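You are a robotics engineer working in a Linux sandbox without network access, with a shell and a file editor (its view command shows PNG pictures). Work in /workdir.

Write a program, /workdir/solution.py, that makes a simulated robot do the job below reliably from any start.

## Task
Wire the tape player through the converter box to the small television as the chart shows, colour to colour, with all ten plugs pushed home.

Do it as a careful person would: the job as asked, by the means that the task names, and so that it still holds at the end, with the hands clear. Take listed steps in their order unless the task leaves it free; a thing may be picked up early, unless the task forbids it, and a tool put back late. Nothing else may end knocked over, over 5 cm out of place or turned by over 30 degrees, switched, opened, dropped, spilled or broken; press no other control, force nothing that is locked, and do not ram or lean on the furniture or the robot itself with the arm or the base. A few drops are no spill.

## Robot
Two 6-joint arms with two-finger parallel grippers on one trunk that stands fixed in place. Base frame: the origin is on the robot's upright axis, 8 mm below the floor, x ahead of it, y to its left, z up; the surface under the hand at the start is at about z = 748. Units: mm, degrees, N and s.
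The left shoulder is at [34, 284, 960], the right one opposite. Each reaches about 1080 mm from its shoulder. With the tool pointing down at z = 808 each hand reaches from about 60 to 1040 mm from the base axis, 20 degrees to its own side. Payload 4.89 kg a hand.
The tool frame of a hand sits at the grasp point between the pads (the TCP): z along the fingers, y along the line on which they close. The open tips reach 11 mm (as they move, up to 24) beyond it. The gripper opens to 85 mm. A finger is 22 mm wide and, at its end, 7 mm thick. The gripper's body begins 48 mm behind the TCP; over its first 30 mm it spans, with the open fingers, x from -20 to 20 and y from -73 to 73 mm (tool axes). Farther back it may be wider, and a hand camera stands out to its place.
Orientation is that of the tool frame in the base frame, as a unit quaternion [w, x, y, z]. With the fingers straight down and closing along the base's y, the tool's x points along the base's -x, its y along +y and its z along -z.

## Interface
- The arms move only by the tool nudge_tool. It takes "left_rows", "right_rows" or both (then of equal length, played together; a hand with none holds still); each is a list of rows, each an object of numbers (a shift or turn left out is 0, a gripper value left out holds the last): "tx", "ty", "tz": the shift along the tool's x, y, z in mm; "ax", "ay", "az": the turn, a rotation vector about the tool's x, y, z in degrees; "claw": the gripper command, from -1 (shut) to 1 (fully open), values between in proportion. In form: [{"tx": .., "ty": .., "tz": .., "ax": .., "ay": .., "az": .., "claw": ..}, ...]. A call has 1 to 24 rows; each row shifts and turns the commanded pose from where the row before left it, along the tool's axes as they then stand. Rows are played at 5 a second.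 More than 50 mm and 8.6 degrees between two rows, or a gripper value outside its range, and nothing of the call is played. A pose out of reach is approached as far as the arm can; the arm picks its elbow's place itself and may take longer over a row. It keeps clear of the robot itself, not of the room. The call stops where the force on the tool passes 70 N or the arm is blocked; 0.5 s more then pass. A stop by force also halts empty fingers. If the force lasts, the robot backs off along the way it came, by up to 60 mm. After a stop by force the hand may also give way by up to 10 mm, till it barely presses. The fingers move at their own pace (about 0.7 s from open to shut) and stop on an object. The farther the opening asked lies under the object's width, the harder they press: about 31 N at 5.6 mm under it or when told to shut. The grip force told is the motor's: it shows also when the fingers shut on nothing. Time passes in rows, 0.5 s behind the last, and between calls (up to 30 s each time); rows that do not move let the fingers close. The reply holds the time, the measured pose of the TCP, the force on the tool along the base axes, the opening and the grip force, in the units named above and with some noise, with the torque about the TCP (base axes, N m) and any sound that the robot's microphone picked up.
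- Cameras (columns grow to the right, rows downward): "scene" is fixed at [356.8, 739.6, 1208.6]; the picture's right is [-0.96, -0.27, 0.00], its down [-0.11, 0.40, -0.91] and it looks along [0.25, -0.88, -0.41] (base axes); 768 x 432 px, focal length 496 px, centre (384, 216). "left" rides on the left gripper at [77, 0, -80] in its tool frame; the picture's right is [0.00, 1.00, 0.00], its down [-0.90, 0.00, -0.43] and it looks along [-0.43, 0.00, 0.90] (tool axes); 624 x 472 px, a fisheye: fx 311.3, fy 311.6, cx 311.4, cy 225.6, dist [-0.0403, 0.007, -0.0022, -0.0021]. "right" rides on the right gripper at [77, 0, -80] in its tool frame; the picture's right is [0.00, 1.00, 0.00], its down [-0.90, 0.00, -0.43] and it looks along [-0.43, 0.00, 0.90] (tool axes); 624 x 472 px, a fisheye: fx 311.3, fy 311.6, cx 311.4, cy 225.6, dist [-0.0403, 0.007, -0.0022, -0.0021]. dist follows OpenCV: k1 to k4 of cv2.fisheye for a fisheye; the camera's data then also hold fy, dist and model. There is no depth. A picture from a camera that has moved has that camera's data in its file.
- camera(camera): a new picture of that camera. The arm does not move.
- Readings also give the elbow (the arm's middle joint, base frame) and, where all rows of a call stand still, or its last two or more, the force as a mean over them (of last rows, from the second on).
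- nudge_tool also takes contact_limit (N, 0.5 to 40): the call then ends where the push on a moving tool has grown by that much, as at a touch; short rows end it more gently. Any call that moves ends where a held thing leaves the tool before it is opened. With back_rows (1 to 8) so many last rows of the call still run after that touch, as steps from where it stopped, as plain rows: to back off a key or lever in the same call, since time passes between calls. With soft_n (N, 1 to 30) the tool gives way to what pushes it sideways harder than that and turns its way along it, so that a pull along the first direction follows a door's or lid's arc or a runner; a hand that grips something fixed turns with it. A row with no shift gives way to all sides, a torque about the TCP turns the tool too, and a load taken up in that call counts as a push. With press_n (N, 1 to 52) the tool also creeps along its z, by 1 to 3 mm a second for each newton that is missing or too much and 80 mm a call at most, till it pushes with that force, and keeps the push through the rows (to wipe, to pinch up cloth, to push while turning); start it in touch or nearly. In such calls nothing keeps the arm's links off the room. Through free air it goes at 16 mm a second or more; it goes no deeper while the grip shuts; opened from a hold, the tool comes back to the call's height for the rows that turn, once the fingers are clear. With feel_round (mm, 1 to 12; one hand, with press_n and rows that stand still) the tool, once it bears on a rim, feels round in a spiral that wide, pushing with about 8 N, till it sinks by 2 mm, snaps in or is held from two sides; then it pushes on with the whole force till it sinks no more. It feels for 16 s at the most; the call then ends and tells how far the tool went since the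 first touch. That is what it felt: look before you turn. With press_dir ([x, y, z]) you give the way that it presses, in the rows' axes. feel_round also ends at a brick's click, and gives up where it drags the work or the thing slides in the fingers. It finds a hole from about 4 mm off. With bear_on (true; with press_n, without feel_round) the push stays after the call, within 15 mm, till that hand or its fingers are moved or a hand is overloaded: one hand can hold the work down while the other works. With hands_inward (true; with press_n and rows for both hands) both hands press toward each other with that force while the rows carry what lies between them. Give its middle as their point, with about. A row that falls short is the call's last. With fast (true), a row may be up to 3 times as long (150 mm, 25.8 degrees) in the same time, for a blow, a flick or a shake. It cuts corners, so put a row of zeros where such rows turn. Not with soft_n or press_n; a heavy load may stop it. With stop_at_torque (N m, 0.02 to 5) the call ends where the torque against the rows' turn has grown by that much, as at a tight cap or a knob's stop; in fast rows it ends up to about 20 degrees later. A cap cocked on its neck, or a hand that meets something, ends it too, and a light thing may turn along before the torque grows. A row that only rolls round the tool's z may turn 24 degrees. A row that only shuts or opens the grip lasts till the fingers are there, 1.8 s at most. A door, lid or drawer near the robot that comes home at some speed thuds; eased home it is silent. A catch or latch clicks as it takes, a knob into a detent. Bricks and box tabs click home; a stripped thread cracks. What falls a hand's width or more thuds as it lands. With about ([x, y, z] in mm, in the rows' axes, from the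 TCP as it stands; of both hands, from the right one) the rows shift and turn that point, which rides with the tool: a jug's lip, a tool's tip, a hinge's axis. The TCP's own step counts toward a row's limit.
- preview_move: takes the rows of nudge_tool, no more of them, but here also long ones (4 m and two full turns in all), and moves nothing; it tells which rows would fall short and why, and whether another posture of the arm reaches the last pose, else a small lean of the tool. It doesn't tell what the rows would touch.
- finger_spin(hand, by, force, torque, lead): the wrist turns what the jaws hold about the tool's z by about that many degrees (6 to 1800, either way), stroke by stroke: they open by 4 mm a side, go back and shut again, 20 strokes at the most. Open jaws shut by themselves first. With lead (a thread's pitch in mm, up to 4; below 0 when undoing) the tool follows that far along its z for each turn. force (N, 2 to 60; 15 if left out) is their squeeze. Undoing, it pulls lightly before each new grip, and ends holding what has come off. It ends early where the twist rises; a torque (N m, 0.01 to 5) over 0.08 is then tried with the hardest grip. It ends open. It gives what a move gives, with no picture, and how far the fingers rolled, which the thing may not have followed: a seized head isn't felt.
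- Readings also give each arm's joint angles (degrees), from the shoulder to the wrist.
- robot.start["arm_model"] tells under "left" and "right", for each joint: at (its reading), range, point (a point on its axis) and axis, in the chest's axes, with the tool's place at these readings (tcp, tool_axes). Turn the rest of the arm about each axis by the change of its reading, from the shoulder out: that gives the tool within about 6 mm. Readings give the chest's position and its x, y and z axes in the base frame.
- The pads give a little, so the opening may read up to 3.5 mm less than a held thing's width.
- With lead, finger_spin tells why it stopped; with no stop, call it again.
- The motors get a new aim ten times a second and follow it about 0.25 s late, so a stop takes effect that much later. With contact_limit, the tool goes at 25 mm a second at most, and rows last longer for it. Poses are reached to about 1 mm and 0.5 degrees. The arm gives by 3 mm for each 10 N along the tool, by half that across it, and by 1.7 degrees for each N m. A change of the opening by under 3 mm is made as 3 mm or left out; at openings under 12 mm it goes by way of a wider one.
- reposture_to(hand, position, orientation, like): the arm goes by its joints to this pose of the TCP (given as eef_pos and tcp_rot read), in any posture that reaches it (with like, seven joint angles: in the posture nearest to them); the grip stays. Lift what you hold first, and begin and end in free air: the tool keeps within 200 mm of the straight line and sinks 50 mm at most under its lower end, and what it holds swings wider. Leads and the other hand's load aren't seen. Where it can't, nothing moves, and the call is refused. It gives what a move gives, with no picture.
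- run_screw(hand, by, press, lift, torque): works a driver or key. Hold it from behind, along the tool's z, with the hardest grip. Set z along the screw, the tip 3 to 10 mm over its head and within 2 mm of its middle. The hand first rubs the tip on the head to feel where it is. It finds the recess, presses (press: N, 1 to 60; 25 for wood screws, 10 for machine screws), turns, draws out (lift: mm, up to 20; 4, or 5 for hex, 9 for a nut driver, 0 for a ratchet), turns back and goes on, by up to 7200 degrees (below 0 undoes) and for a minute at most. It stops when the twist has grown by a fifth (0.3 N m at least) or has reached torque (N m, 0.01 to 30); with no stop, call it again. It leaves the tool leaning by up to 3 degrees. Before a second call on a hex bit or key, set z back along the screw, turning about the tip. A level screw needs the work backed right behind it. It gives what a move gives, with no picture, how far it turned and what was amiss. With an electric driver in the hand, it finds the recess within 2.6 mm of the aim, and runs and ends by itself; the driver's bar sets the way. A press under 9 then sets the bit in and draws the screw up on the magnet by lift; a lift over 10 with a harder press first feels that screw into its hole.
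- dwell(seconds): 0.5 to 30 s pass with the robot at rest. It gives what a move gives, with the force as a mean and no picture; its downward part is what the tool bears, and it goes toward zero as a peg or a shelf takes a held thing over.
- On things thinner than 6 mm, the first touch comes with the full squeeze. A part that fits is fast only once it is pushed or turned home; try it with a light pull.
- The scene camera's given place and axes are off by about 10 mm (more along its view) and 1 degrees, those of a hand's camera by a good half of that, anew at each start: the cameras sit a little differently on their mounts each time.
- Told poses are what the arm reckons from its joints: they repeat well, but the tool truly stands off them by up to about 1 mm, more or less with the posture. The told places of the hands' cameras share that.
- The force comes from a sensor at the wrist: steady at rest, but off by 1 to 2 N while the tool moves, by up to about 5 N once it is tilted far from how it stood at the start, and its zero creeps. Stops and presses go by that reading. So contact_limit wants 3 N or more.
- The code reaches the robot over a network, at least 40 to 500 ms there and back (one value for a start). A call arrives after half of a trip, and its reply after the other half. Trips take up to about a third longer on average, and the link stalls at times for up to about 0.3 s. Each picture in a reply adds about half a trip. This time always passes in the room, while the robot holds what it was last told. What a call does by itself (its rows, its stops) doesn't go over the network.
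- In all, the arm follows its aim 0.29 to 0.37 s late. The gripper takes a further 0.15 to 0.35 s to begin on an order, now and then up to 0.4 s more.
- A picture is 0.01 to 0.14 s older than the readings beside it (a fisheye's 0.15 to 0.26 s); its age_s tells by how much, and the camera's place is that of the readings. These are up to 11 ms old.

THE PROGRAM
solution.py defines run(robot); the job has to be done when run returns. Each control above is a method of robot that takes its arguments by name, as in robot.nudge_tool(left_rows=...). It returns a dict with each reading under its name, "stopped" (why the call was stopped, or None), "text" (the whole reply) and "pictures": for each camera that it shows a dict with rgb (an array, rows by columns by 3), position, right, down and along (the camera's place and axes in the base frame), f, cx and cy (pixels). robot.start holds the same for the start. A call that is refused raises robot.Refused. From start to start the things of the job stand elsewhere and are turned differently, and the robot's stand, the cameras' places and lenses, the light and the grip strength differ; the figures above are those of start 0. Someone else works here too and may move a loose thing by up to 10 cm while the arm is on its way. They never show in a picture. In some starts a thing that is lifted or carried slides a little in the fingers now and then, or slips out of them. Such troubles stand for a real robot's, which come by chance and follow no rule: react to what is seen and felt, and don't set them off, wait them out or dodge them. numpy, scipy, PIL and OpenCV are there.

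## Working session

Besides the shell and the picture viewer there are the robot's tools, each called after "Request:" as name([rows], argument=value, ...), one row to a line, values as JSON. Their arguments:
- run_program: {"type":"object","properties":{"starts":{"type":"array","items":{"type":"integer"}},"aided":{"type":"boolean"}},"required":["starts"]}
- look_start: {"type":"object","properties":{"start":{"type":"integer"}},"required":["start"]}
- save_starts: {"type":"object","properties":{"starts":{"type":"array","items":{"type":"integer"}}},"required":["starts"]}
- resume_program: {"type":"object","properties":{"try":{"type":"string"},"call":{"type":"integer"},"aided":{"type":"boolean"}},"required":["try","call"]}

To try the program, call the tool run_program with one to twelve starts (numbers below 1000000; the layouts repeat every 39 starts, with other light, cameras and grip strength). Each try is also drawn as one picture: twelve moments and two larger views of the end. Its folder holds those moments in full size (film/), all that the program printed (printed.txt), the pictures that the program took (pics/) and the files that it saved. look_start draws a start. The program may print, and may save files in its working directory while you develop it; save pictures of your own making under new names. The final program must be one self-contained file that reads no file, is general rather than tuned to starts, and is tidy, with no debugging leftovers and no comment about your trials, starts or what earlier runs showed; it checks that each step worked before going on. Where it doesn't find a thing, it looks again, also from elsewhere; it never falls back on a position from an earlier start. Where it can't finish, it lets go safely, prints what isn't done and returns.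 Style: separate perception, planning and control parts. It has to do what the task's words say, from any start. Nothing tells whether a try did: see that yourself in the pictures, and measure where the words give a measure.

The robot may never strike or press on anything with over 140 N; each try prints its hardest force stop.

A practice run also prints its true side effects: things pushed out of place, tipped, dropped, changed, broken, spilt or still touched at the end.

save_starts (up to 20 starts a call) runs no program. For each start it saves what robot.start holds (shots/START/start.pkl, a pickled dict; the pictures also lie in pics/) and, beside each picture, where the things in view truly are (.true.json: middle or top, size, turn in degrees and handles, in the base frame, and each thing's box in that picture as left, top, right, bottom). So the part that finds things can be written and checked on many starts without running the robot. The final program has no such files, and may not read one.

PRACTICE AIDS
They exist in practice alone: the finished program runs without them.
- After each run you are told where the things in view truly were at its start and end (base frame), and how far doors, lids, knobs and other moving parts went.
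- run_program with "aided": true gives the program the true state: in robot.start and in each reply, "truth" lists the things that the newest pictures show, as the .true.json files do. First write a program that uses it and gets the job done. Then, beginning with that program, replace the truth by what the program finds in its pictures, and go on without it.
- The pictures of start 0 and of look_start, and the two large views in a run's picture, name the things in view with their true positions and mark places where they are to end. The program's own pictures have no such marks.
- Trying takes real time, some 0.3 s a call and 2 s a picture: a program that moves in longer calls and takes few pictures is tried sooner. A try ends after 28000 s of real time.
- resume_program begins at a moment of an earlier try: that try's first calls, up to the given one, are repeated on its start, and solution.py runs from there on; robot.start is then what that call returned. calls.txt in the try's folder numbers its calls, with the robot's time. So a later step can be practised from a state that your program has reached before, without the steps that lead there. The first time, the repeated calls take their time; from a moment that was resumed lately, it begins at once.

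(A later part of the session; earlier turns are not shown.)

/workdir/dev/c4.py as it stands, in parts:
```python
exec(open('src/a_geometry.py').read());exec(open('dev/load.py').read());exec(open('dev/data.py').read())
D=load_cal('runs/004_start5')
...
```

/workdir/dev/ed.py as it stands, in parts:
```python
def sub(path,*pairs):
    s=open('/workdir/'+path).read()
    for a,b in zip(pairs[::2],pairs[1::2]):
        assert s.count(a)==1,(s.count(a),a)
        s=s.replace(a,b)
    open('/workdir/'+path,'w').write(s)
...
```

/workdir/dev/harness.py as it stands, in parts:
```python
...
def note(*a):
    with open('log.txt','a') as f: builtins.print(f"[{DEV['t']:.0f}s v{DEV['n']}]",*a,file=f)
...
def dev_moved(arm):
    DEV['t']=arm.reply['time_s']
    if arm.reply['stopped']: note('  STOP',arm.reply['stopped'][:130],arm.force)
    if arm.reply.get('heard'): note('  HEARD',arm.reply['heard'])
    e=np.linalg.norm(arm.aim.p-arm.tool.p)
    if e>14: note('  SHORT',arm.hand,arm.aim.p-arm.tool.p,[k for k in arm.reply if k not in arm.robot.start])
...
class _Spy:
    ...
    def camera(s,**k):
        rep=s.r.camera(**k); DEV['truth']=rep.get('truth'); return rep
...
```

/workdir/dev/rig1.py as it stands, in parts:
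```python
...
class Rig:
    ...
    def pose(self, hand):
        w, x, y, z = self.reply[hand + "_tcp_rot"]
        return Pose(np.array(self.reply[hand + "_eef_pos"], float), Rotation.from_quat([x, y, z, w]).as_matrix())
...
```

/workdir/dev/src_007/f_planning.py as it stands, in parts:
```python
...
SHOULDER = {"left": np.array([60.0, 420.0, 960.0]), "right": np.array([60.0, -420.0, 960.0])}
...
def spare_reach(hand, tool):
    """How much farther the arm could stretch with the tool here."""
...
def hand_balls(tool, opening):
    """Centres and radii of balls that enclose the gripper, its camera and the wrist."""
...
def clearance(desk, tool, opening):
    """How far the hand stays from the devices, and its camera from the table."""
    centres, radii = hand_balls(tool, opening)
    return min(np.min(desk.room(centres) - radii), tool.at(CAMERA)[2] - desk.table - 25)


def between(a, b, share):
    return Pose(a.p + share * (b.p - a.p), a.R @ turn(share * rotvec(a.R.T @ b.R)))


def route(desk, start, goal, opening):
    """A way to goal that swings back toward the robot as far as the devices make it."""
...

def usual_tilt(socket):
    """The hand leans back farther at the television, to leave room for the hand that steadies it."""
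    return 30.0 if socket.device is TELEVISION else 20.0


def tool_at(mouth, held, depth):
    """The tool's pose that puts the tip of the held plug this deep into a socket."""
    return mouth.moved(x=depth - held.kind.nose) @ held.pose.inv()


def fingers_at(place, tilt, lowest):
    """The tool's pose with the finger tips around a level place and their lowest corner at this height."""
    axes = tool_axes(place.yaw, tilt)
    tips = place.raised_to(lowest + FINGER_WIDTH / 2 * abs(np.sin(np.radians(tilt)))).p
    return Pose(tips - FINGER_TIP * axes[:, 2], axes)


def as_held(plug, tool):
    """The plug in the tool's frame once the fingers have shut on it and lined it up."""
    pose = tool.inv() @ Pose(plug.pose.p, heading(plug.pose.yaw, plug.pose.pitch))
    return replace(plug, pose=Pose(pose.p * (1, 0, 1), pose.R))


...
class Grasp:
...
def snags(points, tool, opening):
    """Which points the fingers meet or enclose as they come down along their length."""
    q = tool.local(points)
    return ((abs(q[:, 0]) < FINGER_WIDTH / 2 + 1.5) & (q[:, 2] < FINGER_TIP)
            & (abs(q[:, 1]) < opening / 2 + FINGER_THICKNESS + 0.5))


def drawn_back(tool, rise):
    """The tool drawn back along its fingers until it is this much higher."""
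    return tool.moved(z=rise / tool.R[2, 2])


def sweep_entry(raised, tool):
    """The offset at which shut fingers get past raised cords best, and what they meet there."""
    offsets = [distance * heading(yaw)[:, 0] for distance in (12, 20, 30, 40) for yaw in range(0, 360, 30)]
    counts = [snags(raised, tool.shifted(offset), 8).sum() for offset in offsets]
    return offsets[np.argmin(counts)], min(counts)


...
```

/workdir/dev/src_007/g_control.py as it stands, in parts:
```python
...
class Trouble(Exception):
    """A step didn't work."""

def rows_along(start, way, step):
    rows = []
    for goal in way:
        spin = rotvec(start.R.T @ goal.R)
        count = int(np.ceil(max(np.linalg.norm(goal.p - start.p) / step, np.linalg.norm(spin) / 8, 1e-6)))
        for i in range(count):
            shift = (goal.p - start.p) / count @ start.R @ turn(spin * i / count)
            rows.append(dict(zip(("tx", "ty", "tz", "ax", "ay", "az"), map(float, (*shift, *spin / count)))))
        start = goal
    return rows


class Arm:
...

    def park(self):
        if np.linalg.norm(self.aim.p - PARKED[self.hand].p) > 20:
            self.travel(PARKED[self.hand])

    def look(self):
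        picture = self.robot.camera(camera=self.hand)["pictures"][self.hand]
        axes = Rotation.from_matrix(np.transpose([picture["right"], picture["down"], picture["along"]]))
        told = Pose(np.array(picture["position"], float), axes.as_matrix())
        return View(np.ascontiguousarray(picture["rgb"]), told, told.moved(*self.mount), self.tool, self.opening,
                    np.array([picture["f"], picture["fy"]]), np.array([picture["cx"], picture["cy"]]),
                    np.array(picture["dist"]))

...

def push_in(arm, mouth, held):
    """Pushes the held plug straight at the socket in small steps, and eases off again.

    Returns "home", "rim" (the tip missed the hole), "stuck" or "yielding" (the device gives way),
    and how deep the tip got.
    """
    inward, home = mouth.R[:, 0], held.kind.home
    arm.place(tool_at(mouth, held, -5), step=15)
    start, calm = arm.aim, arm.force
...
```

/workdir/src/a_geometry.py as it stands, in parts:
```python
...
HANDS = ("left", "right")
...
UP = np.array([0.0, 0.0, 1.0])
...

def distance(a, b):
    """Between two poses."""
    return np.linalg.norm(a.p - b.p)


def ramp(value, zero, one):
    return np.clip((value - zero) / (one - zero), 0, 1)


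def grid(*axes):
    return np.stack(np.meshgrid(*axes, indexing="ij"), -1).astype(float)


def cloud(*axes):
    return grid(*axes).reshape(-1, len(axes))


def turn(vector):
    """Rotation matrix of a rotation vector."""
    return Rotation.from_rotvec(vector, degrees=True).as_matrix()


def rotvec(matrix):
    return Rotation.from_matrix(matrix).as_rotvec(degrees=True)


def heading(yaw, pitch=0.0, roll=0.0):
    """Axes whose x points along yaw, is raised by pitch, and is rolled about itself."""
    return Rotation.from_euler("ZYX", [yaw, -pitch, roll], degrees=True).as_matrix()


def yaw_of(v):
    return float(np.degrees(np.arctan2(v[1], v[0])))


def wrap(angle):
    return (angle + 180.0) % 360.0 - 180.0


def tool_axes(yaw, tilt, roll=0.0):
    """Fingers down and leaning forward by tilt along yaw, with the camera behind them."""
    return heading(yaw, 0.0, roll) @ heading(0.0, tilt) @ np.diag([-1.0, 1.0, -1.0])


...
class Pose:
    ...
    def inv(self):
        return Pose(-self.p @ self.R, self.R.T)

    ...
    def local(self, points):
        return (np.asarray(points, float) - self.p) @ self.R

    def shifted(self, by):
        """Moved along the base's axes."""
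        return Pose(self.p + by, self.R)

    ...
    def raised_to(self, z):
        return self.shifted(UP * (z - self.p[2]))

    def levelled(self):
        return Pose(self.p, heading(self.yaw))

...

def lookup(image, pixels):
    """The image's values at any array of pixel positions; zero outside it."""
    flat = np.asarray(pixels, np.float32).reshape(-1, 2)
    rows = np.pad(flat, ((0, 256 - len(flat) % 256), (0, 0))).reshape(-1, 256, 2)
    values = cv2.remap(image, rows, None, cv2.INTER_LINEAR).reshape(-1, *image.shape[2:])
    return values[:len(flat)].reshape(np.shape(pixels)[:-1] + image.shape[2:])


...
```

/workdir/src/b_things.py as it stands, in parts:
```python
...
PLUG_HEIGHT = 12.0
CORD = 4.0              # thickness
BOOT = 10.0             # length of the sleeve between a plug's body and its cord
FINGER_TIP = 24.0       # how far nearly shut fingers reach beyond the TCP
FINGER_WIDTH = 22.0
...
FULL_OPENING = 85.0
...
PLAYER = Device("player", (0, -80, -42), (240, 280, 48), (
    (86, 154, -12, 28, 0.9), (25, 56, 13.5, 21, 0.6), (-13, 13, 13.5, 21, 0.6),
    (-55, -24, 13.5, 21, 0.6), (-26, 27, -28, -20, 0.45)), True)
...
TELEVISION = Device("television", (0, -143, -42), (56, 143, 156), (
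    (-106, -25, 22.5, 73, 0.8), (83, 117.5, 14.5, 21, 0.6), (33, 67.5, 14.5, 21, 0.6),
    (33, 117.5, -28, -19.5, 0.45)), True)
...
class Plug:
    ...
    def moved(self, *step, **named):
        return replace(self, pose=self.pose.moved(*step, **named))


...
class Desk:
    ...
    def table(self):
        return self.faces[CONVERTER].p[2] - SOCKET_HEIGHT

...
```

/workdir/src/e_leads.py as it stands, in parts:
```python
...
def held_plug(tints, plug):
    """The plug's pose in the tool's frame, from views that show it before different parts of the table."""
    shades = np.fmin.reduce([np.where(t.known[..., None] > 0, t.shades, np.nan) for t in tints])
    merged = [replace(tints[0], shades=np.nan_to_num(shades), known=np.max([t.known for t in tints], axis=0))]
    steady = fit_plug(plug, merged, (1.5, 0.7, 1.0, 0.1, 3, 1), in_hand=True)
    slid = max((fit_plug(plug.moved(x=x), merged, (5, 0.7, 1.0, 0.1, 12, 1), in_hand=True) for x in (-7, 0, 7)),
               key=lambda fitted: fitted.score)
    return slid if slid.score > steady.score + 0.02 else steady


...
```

View /workdir/dev/m.png

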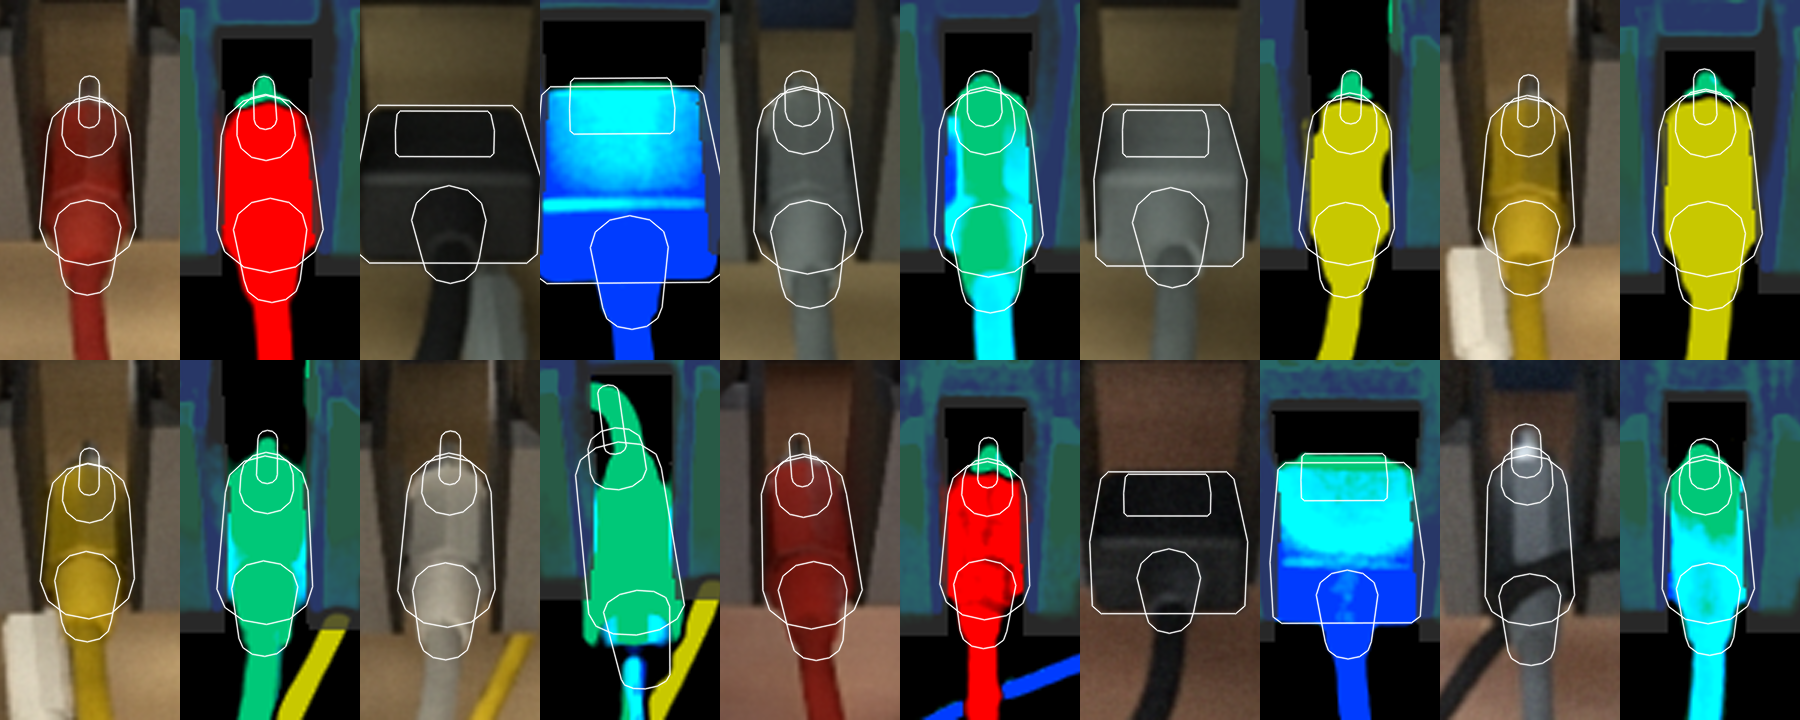

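```bash
cd /workdir && cat > /tmp/e3.py <<'E'
exec(open('/workdir/dev/ed.py').read())
sub('src/e_leads.py','''    return slid if slid.score > steady.score + 0.02 else steady
''','''    if steady.score < 0.9 and slid.score > steady.score + 0.05:
        return slid
    return replace(steady, pose=between(plug.pose, steady.pose, 0.5))
''')
sub('src/f_planning.py','''def between(a, b, share):
    return Pose(a.p + share * (b.p - a.p), a.R @ turn(share * rotvec(a.R.T @ b.R)))


''','')
sub('src/a_geometry.py','''def distance(a, b):
    """Between two poses."""
    return np.linalg.norm(a.p - b.p)


''','','''def lookup(image''','''def distance(a, b):
    return np.linalg.norm(a.p - b.p)


def twist(a, b):
    """The rotation vector that turns pose a into pose b, in a's axes."""
    return rotvec(a.R.T @ b.R)


def between(a, b, share):
    return Pose(a.p + share * (b.p - a.p), a.R @ turn(share * twist(a, b)))


def lookup(image''')
between('src/f_planning.py','def usual_tilt','def tool_at','''def check_poses(mouth):
    """Poses from which the camera sees a plug in its socket against the table."""
    return [Pose(mouth.at([0, y, 130]), tool_axes(mouth.yaw, 0)) for y in (50, -50)]


def usual_tilt(socket):
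    """The hand leans back farther at the television, to leave room for the hand that steadies it."""
    return 30.0 if socket.device is TELEVISION else 14.0


''')
sub('src/f_planning.py','''def fingers_at(''','''def pusher_at(mouth, kind, tilt, depth):
    """The tool's pose with the fingers' front corners against the back of a plug that is this deep in."""
    axes = tool_axes(mouth.yaw, tilt)
    return Pose(mouth.at([depth - kind.nose - kind.rear, 0, -2]) - axes @ (-FINGER_WIDTH / 2, 0, FINGER_TIP), axes)


def fingers_at(''')
between('src/f_planning.py','def sweep_entry',None,'''def sweep_entry(desk, raised, tool):
    """The offset at which shut fingers get past raised cords best, and what they meet there."""
    offsets = [length * heading(yaw)[:, 0] for length in (12, 20, 30, 40) for yaw in range(0, 360, 30)]
    counts = [snags(raised, tool.shifted(offset), 8).sum() for offset in offsets]
    for i in np.argsort(counts, kind="stable"):
        if all(clearance(desk, drawn_back(tool, rise).shifted(offsets[i]), 0) > 0 for rise in (15, 35)):
            return offsets[i], counts[i]
    return None, len(raised)


def approaches(hand, desk, tool, width, clutter):
    """The ways in which the fingers can come down around a thing of this width."""
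    if spare_reach(hand, tool) < 0 or min(clearance(desk, drawn_back(tool, r), width + 8) for r in (0, 20, 40)) < 0:
        return
    clutter = clutter[np.linalg.norm(tool.local(clutter)[:, :2], axis=1) < 60]
    high = clutter[:, 2] > tool.at([FINGER_WIDTH / 2, 0, FINGER_TIP])[2] + 13
    for slack, shift in ((16, 0), (10, 0), (6, 0), (10, 3), (10, -3)):
        opening, at = width + slack, tool.moved(y=shift)
        entry, met = None, snags(clutter[high], at, opening).sum()
        if met > 3:
            entry, met = sweep_entry(desk, clutter[high], at)
        met += snags(clutter[~high], at, opening).sum()
        yield Grasp(at, opening, met, met - slack / 3 + abs(shift) + 8 * (entry is not None), entry)


def plan_grasp(hand, desk, plug, socket, clutter):
    """Grasps of a plug with which this hand can also push it into the socket, the best first."""
    options = []
    for extra, along, rise in itertools.product((0, -6, 6, -12, 12, 18), (-1, -5, 3), (1.0, 4.0)):
        tilt = np.clip(usual_tilt(socket) + plug.pose.pitch + extra, 0, 36)
        lowest = max(plug.pose.p[2] - PLUG_HEIGHT / 2 - 2, desk.table + rise)
        tool = fingers_at(plug.pose.levelled().moved(x=along), tilt, lowest)
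        seated = tool_at(desk.mouth(socket), as_held(plug, tool), plug.kind.home)
        if spare_reach(hand, seated) < 6 or clearance(desk, seated, plug.kind.width) < -2:
            continue
        overlap = plug.pose.p[2] + 4.5 * plug.kind.flat - lowest
        bearing = overlap / np.tan(np.radians(max(tilt - plug.pose.pitch, 8)))
        cost = abs(extra) / 2 + abs(along + 1) + 3 * rise + 2 * max(14 - bearing, 0)
        options += [replace(g, cost=g.cost + cost) for g in approaches(hand, desk, tool, plug.kind.width, clutter)]
    return sorted(options, key=lambda grasp: grasp.cost)


def plan_cord_grasp(hand, desk, cord, clutter):
    """Grasps of a cord near its plug, the best first."""
    options = []
    for i, flip, tilt in itertools.product(range(3, len(cord) - 2, 2), (0, 180), (3, 15, 27)):
        place = Pose(cord[i], heading(yaw_of(cord[i - 2] - cord[i + 2]) + flip))
        if abs(place.yaw) < 110:
            tool = fingers_at(place, tilt, max(place.p[2] - 8, desk.table))
            options += [replace(g, cost=g.cost + i + tilt / 4) for g in approaches(hand, desk, tool, CORD, clutter)]
    return sorted(options, key=lambda grasp: grasp.cost)


def plan_haul(hand, desk, plug, socket, tool, clutter):
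    """Where a tool that holds the plug's cord should go for the plug to lie free and face its socket."""
    mouth = desk.mouth(socket)

    def cost(place):
        goal = place @ plug.pose.levelled().inv() @ tool
        crowd = np.all(abs(place.local(clutter)[:, :2]) < (30, 22), axis=1).sum()
        hindrance = (max(15 - spare_reach(hand, goal), 0) + max(15 - clearance(desk, goal, CORD), 0)
                     + max(-230 - mouth.local(goal.p)[0], 0) + max(35 - distance(place, plug.pose), 0))
        detour = distance(place, plug.pose) + distance(place, mouth) + abs(wrap(place.yaw - mouth.yaw))
        return crowd / 4 + 10 * hindrance + detour / 10

    places = [mouth.moved(x, y, az=yaw).raised_to(plug.pose.p[2])
              for x, y, yaw in cloud([-100, -130, -160], np.arange(-200, 201, 20), [-60, -30, 0, 30, 60])]
    return min(places, key=cost) @ plug.pose.levelled().inv() @ tool


def choose_hand(desks, plug, socket):
    """The hand that best reaches both the plug and the socket; a loose device's own side comes first."""
    def merit(hand):
        grasps = plan_grasp(hand, desks[hand], plug, socket, np.zeros((0, 3)))
        at_plug = spare_reach(hand, fingers_at(plug.pose.levelled(), 10, desks[hand].table))
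        if not grasps:
            return at_plug - 1000
        seated = tool_at(desks[hand].mouth(socket), as_held(plug, grasps[0].tool), 0)
        own_side = socket.device is (PLAYER if hand == "left" else TELEVISION)
        return min(at_plug, spare_reach(hand, seated)) + 500 * own_side

    return max(HANDS, key=merit)


def nearer_hand(desk, socket):
    if socket.device.loose:
        return "left" if socket.device is PLAYER else "right"
    return "left" if desk.mouth(socket).p[1] > 0 else "right"


def choose_end(desk, plugs, sockets):
    """Which plug of a lead goes into which socket next, or None if none of the plugs will do.

    The left plug takes the left socket, so that the cord doesn't cross itself. The end that
    moves away from the other goes first, so that the cord doesn't come to lie on the other plug.
    """
    def likely(plug, socket):
        return plug.score - distance(plug.pose, desk.mouth(socket)) / 3000

    pairs = [(a, b) for a, b in itertools.permutations(plugs, 2)
             if [a.kind, b.kind] == [s.kind for s in sockets] and min(a.score, b.score) > 0.7
             and distance(a.pose, b.pose) < LEAD_LENGTH and (a.kind is not b.kind or a.pose.p[1] > b.pose.p[1])]
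    if pairs:
        pair = max(pairs, key=lambda pair: sum(map(likely, pair, sockets)) - distance(*(p.pose for p in pair)) / 2000)
        end = max((0, 1), key=lambda i: (1 - 2 * i) * (desk.mouth(sockets[i]).p - pair[1 - i].pose.p)[1])
        return pair[end], sockets[end]
    singles = [(plug, socket) for plug in plugs for socket in sockets if plug.kind is socket.kind]
    return max(singles, key=lambda single: likely(*single), default=None)


def plan_brace(hand, desk, socket, other_tools):
    """Poses in which the shut fingers of this hand bear down on the socket's device, the best first."""
    device, face = socket.device, desk.faces[socket.device]
    others, other_radii = map(np.concatenate, zip(*(hand_balls(tool, 30) for tool in other_tools)))
    side = 1 if hand == "left" else -1
    options = []
    for y, tilt, swing, spin in itertools.product(np.arange(device.low[1] + 14, device.high[1] - 13, 12),
                                                  (25, 40, 52, 62, 70), (-40, -25, -12, 0), (90, -140)):
        spot = face.at([30, y, device.high[2]])
        axes = tool_axes(yaw_of(spot - SHOULDER[hand]) + side * swing, tilt) @ turn([0, 0, side * spin])
        tool = Pose(spot + 9 * UP - FINGER_TIP * axes[:, 2], axes)
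        centres, radii = hand_balls(tool, 0)
        gap = np.min(np.linalg.norm(centres[:, None] - others, axis=-1) - radii[:, None] - other_radii)
        spare = spare_reach(hand, tool)
        if spare > 0 and gap > 15:
            options.append((abs(y - socket.y) + tilt / 3 - min(gap, 50) - min(spare, 30), tool))
    return [tool for _, tool in sorted(options, key=lambda option: option[0])]


''')
sub('src/b_things.py','BOOT = 10.0 ','LEAD_LENGTH = 480.0     # from plug to plug\nBOOT = 10.0 ')

between('src/g_control.py','def rows_along','    def park','''def rows_along(start, way, step, swing=8.0):
    rows = []
    for goal in way:
        spin = twist(start, goal)
        count = int(np.ceil(max(distance(start, goal) / step, np.linalg.norm(spin) / swing, 1e-6)))
        for i in range(count):
            shift = (goal.p - start.p) / count @ start.R @ turn(spin * i / count)
            rows.append(dict(zip(("tx", "ty", "tz", "ax", "ay", "az"), map(float, (*shift, *spin / count)))))
        start = goal
    return rows


class Arm:
    """One arm with its gripper and camera."""

    def __init__(self, robot, hand, desk):
        self.robot, self.hand, self.desk = robot, hand, desk
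        self.reply = robot.start
        self.aim = self.tool        # the pose that the arm was last told to take
        self.mount = np.zeros(6)
        self.snaps = 0              # how many plugs have been heard going home

    @property
    def tool(self):
        w, x, y, z = self.reply[self.hand + "_tcp_rot"]
        return Pose(np.array(self.reply[self.hand + "_eef_pos"], float), Rotation.from_quat([x, y, z, w]).as_matrix())

    @property
    def force(self):
        return np.array(self.reply.get(self.hand + "_mean force", self.reply[self.hand + "_wrist_force"]))

    @property
    def opening(self):
        return self.reply[self.hand + "_grip_width"]

    def holds(self, width):
        return abs(self.opening - width) < 2

    def reaches(self, *way):
        reply = self.robot.preview_move(**{self.hand + "_rows": rows_along(self.aim, way, 300, 45)})
        return not any("fall short" in name for name in reply)

    def attempt(self, *way, opening=None, step=40.0, rest=0, **options):
        """Moves through these poses, then stands for rest rows. Returns why it was stopped, or None."""
        rows = rows_along(self.aim, way, step) + [{"tx": 0.0} for _ in range(rest)]
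        if opening is not None:
            rows[0]["claw"] = 2 * opening / FULL_OPENING - 1
        for first in range(0, len(rows), 24):
            self.reply = self.robot.nudge_tool(**{self.hand + "_rows": rows[first:first + 24]}, **options)
            self.snaps += "snap" in str(self.reply.get("heard"))
            if self.reply["stopped"]:
                break
        self.aim = (self.aim, *way)[-1]
        dev_moved(self)  #D
        astray = max(distance(self.aim, self.tool) / 3, np.linalg.norm(twist(self.aim, self.tool)) / 1.2)
        if self.reply["stopped"] or "press_n" in options or (rest and astray > 1 + np.linalg.norm(self.force) / 6):
            self.aim = self.tool
        return self.reply["stopped"]

    def move(self, *way, **options):
        stopped = self.attempt(*way, **options)
        if stopped:
            raise Trouble(stopped)

    def travel(self, goal, **options):
        self.move(*route(self.desk, self.aim, goal, max(self.opening, options.get("opening", 0))), **options)

    def place(self, goal, **options):
        """Moves to goal and makes up for what the arm falls short by."""
        self.move(goal, rest=1, **options)
        for tolerance in (0.3, 0.4, 1.0):
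            if distance(goal, self.tool) > tolerance:
                self.move(goal.shifted(self.aim.p - self.tool.p), rest=1, **options)
        if distance(goal, self.tool) > 3:
            raise Trouble(f"the {self.hand} arm doesn't get to its place")

    def grip(self, opening):
        self.attempt(opening=opening, rest=2)

''')
between('src/g_control.py','def push_in',None,'''def take(arm, grasp, width):
    """Comes down around a thing and grips it."""
    above = drawn_back(grasp.tool, 60)
    arm.travel(above, opening=grasp.opening if grasp.entry is None else 0, rest=2)
    arm.look()  #D
    if grasp.entry is None:
        arm.place(drawn_back(grasp.tool, 20), step=15)
    else:
        over = drawn_back(grasp.tool, 16)
        arm.move(above.shifted(grasp.entry))
        arm.move(over.shifted(grasp.entry), over, contact_limit=8)
        arm.grip(grasp.opening)
    arm.attempt(grasp.tool.shifted(arm.aim.p - arm.tool.p), contact_limit=8)
    arm.grip(0)
    arm.look()  #D
    note('gripped', arm.opening, grasp.tool.local(arm.tool.p))  #D
    if not arm.holds(width):
        raise Trouble(f"the fingers shut to {arm.opening:.0f} mm instead of {width:.0f} mm")


def let_go(arm):
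    """Opens the fingers a little and draws them up from between the leads."""
    if arm.opening < 40:
        arm.grip(arm.opening + 12)
    if arm.tool.p[2] < arm.desk.table + 110:
        arm.attempt(drawn_back(arm.aim, arm.desk.table + 120 - arm.aim.p[2]), step=20)


def carry(arm, held, *way):
    """Takes the plug through these poses of the tool, and stops if anything holds it back."""
    arm.move(*way, contact_limit=7, rest=2)
    if not arm.holds(held.kind.width):
        raise Trouble("the plug has slipped out of the fingers")


def push(arm, touch, inward, kind, limit, leeway):
    """Pushes a plug straight at its socket in small steps, and eases off again.

    touch is the tool's pose with the plug's tip at the socket's mouth. Returns how far beyond it the
    tool got, and "home", "firm" (it met the force limit), "rim" (it met something hard at once),
    "yielding" (the device or the grip gives way) or "missed" (it met nothing).
    """
    start, calm, snaps = arm.aim, arm.force, arm.snaps
    outcome, ahead, force, onset = None, 0.0, 0.0, None
    while outcome is None:
        ahead += 2.5 if force < 8 else 1.5
        arm.move(start.shifted(ahead * inward))
        depth, force = (arm.tool.p - touch.p) @ inward, (calm - arm.force) @ inward
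        note('   cmd', ahead, ((arm.tool.p - touch.p) @ heading(yaw_of(inward))).round(1), ((arm.force - calm) @ heading(yaw_of(inward))).round(1), arm.reply.get('heard', ''))  #D
        if arm.snaps > snaps:
            outcome = "home"
        elif onset is not None and force > 13 and depth < min(onset + 0.7, leeway):
            outcome = "rim"
        elif force > limit or ahead > 60:
            outcome = "firm"
        elif depth > kind.home + 5:
            outcome = "missed" if onset is None else "yielding"
        elif onset is None and force > 4:
            onset = depth
    if outcome == "home":
        arm.move(arm.aim.shifted(2.5 * inward))
        force = (calm - arm.force) @ inward
        note('   end', (arm.tool.p - touch.p) @ inward, force)  #D
    arm.move(arm.aim.shifted(-0.25 * max(force, 0) * inward))
    return depth, outcome


''')
E
python /tmp/e3.py; cat dev/x_brace.py | head -40; sed -n 1,12p runs/008*3/log.txt | cut -c1-400; ls runs
```

```text
def run(robot):
    w=Wiring(robot); dev_start(w); L,R=w.arms['left'],w.arms['right']
    tv=[t for t in robot.start['truth'] if 'telev' in t['name']][0];Z=tv['foot_top_z'][0]
    T=Pose(np.array([*tv['centre'][:2],Z+42]),heading(tv['yaw']+90)).moved(-70)
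    desk=L.desk=R.desk=Desk({TELEVISION:T,CONVERTER:T.moved(y=355),PLAYER:T.moved(y=535)})
    L.move(PARKED['left'],opening=0)
    so=SOCKETS[3];m=desk.mouth(so);p=Plug(so.colour,so.kind,m.moved(-120,0,-36))
    held=as_held(p,plan_grasp('right',desk,p,so,np.zeros((0,3))).tool)
    tool=plan_brace('left',desk,so,[tool_at(m,held,d) for d in(-20,9)])
    for near in (0,1):
        R.move(tool_at(m,held,-20) if near else PARKED['right'],opening=21)
        for spin in (140,90,0,-90,-140):
            t=tool.moved(az=spin-140)
            way=[t.moved(z=-110).shifted(30*UP),t.shifted(15*UP)]; rows=[];s=L.aim
            for g in way:
                for k in (0.25,0.5,0.75,1):
                    a,b=between(s,g,k-0.25),between(s,g,k);d=a.inv()@b
                    rows.append(dict(zip(("tx","ty","tz","ax","ay","az"),map(float,(*d.p,*rotvec(d.R))))))
                s=g
            r=robot.preview_move(left_rows=rows); note(near,spin,r['text'][:500].replace('\n',' / '), list(r) if spin==140 else '')
    L.attempt(tool.moved(z=-110).shifted(30*UP),tool.shifted(15*UP)); note(L.reply['text'].replace('\n',' / '))
    robot.camera(camera='scene')
[5s v0] 0 140 left hand would fall short: row 4, 5, 6, 7, 8 (row 4: joint 6 at its end (1 is at the shoulder); short by 112.0 mm and 24.0 degrees; another posture of the arm reaches the last pose) ['stopped', 'text', 'left hand would fall short', 'truth', 'pictures']
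[5s v0] 0 90 every row is in reach 
[5s v0] 0 0 every row is in reach 
[5s v0] 0 -90 every row is in reach 
[5s v0] 0 -140 every row is in reach 
[8s v0] 1 140 left hand would fall short: row 4, 5, 6, 7, 8 (row 4: joint 6 at its end (1 is at the shoulder); short by 112.0 mm and 24.0 degrees; another posture of the arm reaches the last pose) ['stopped', 'text', 'left hand would fall short', 'truth', 'pictures']
[8s v0] 1 90 every row is in reach 
[8s v0] 1 0 every row is in reach 
[8s v0] 1 -90 every row is in reach 
[8s v0] 1 -140 every row is in reach 
[14s v0]   SHORT left [  95.92 -149.49  -44.53] ["left joints allow a turn about the tool's z of"]
[14s v0] time_s: 14.3 / left_eef_pos: [768.1, -140.9, 1026.8] / left_tcp_rot: [0.357, 0.814, -0.316, 0.332] / left_wrist_force: [-2.2, -0.5, -1.2] / left_ft_torque: [-0.1, -0.39, 0.4] / left_grip_width: 0.0 / left_grasp_force: 32.9 / left_joint angles: [19.8, 45.4, 0.0, 71.7, 164.1, 50.3, 175.2] / left_elbow: [342.1, 311.2, 1259.1] / right_eef_pos: [787.2, -358.7, 812.2] / right_tcp_rot: [0.257, 0
003_start0
004_start0
004_start16
004_start19
004_start25
004_start26
004_start3
004_start31
004_start32
004_start36
004_start37
004_start5
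004_start6
005_start0
006_start0
006_start16
006_start26
006_start36
006_start5
006_start6
007_start0
007_start16
007_start26
007_start3
008_start0
008_start3
```

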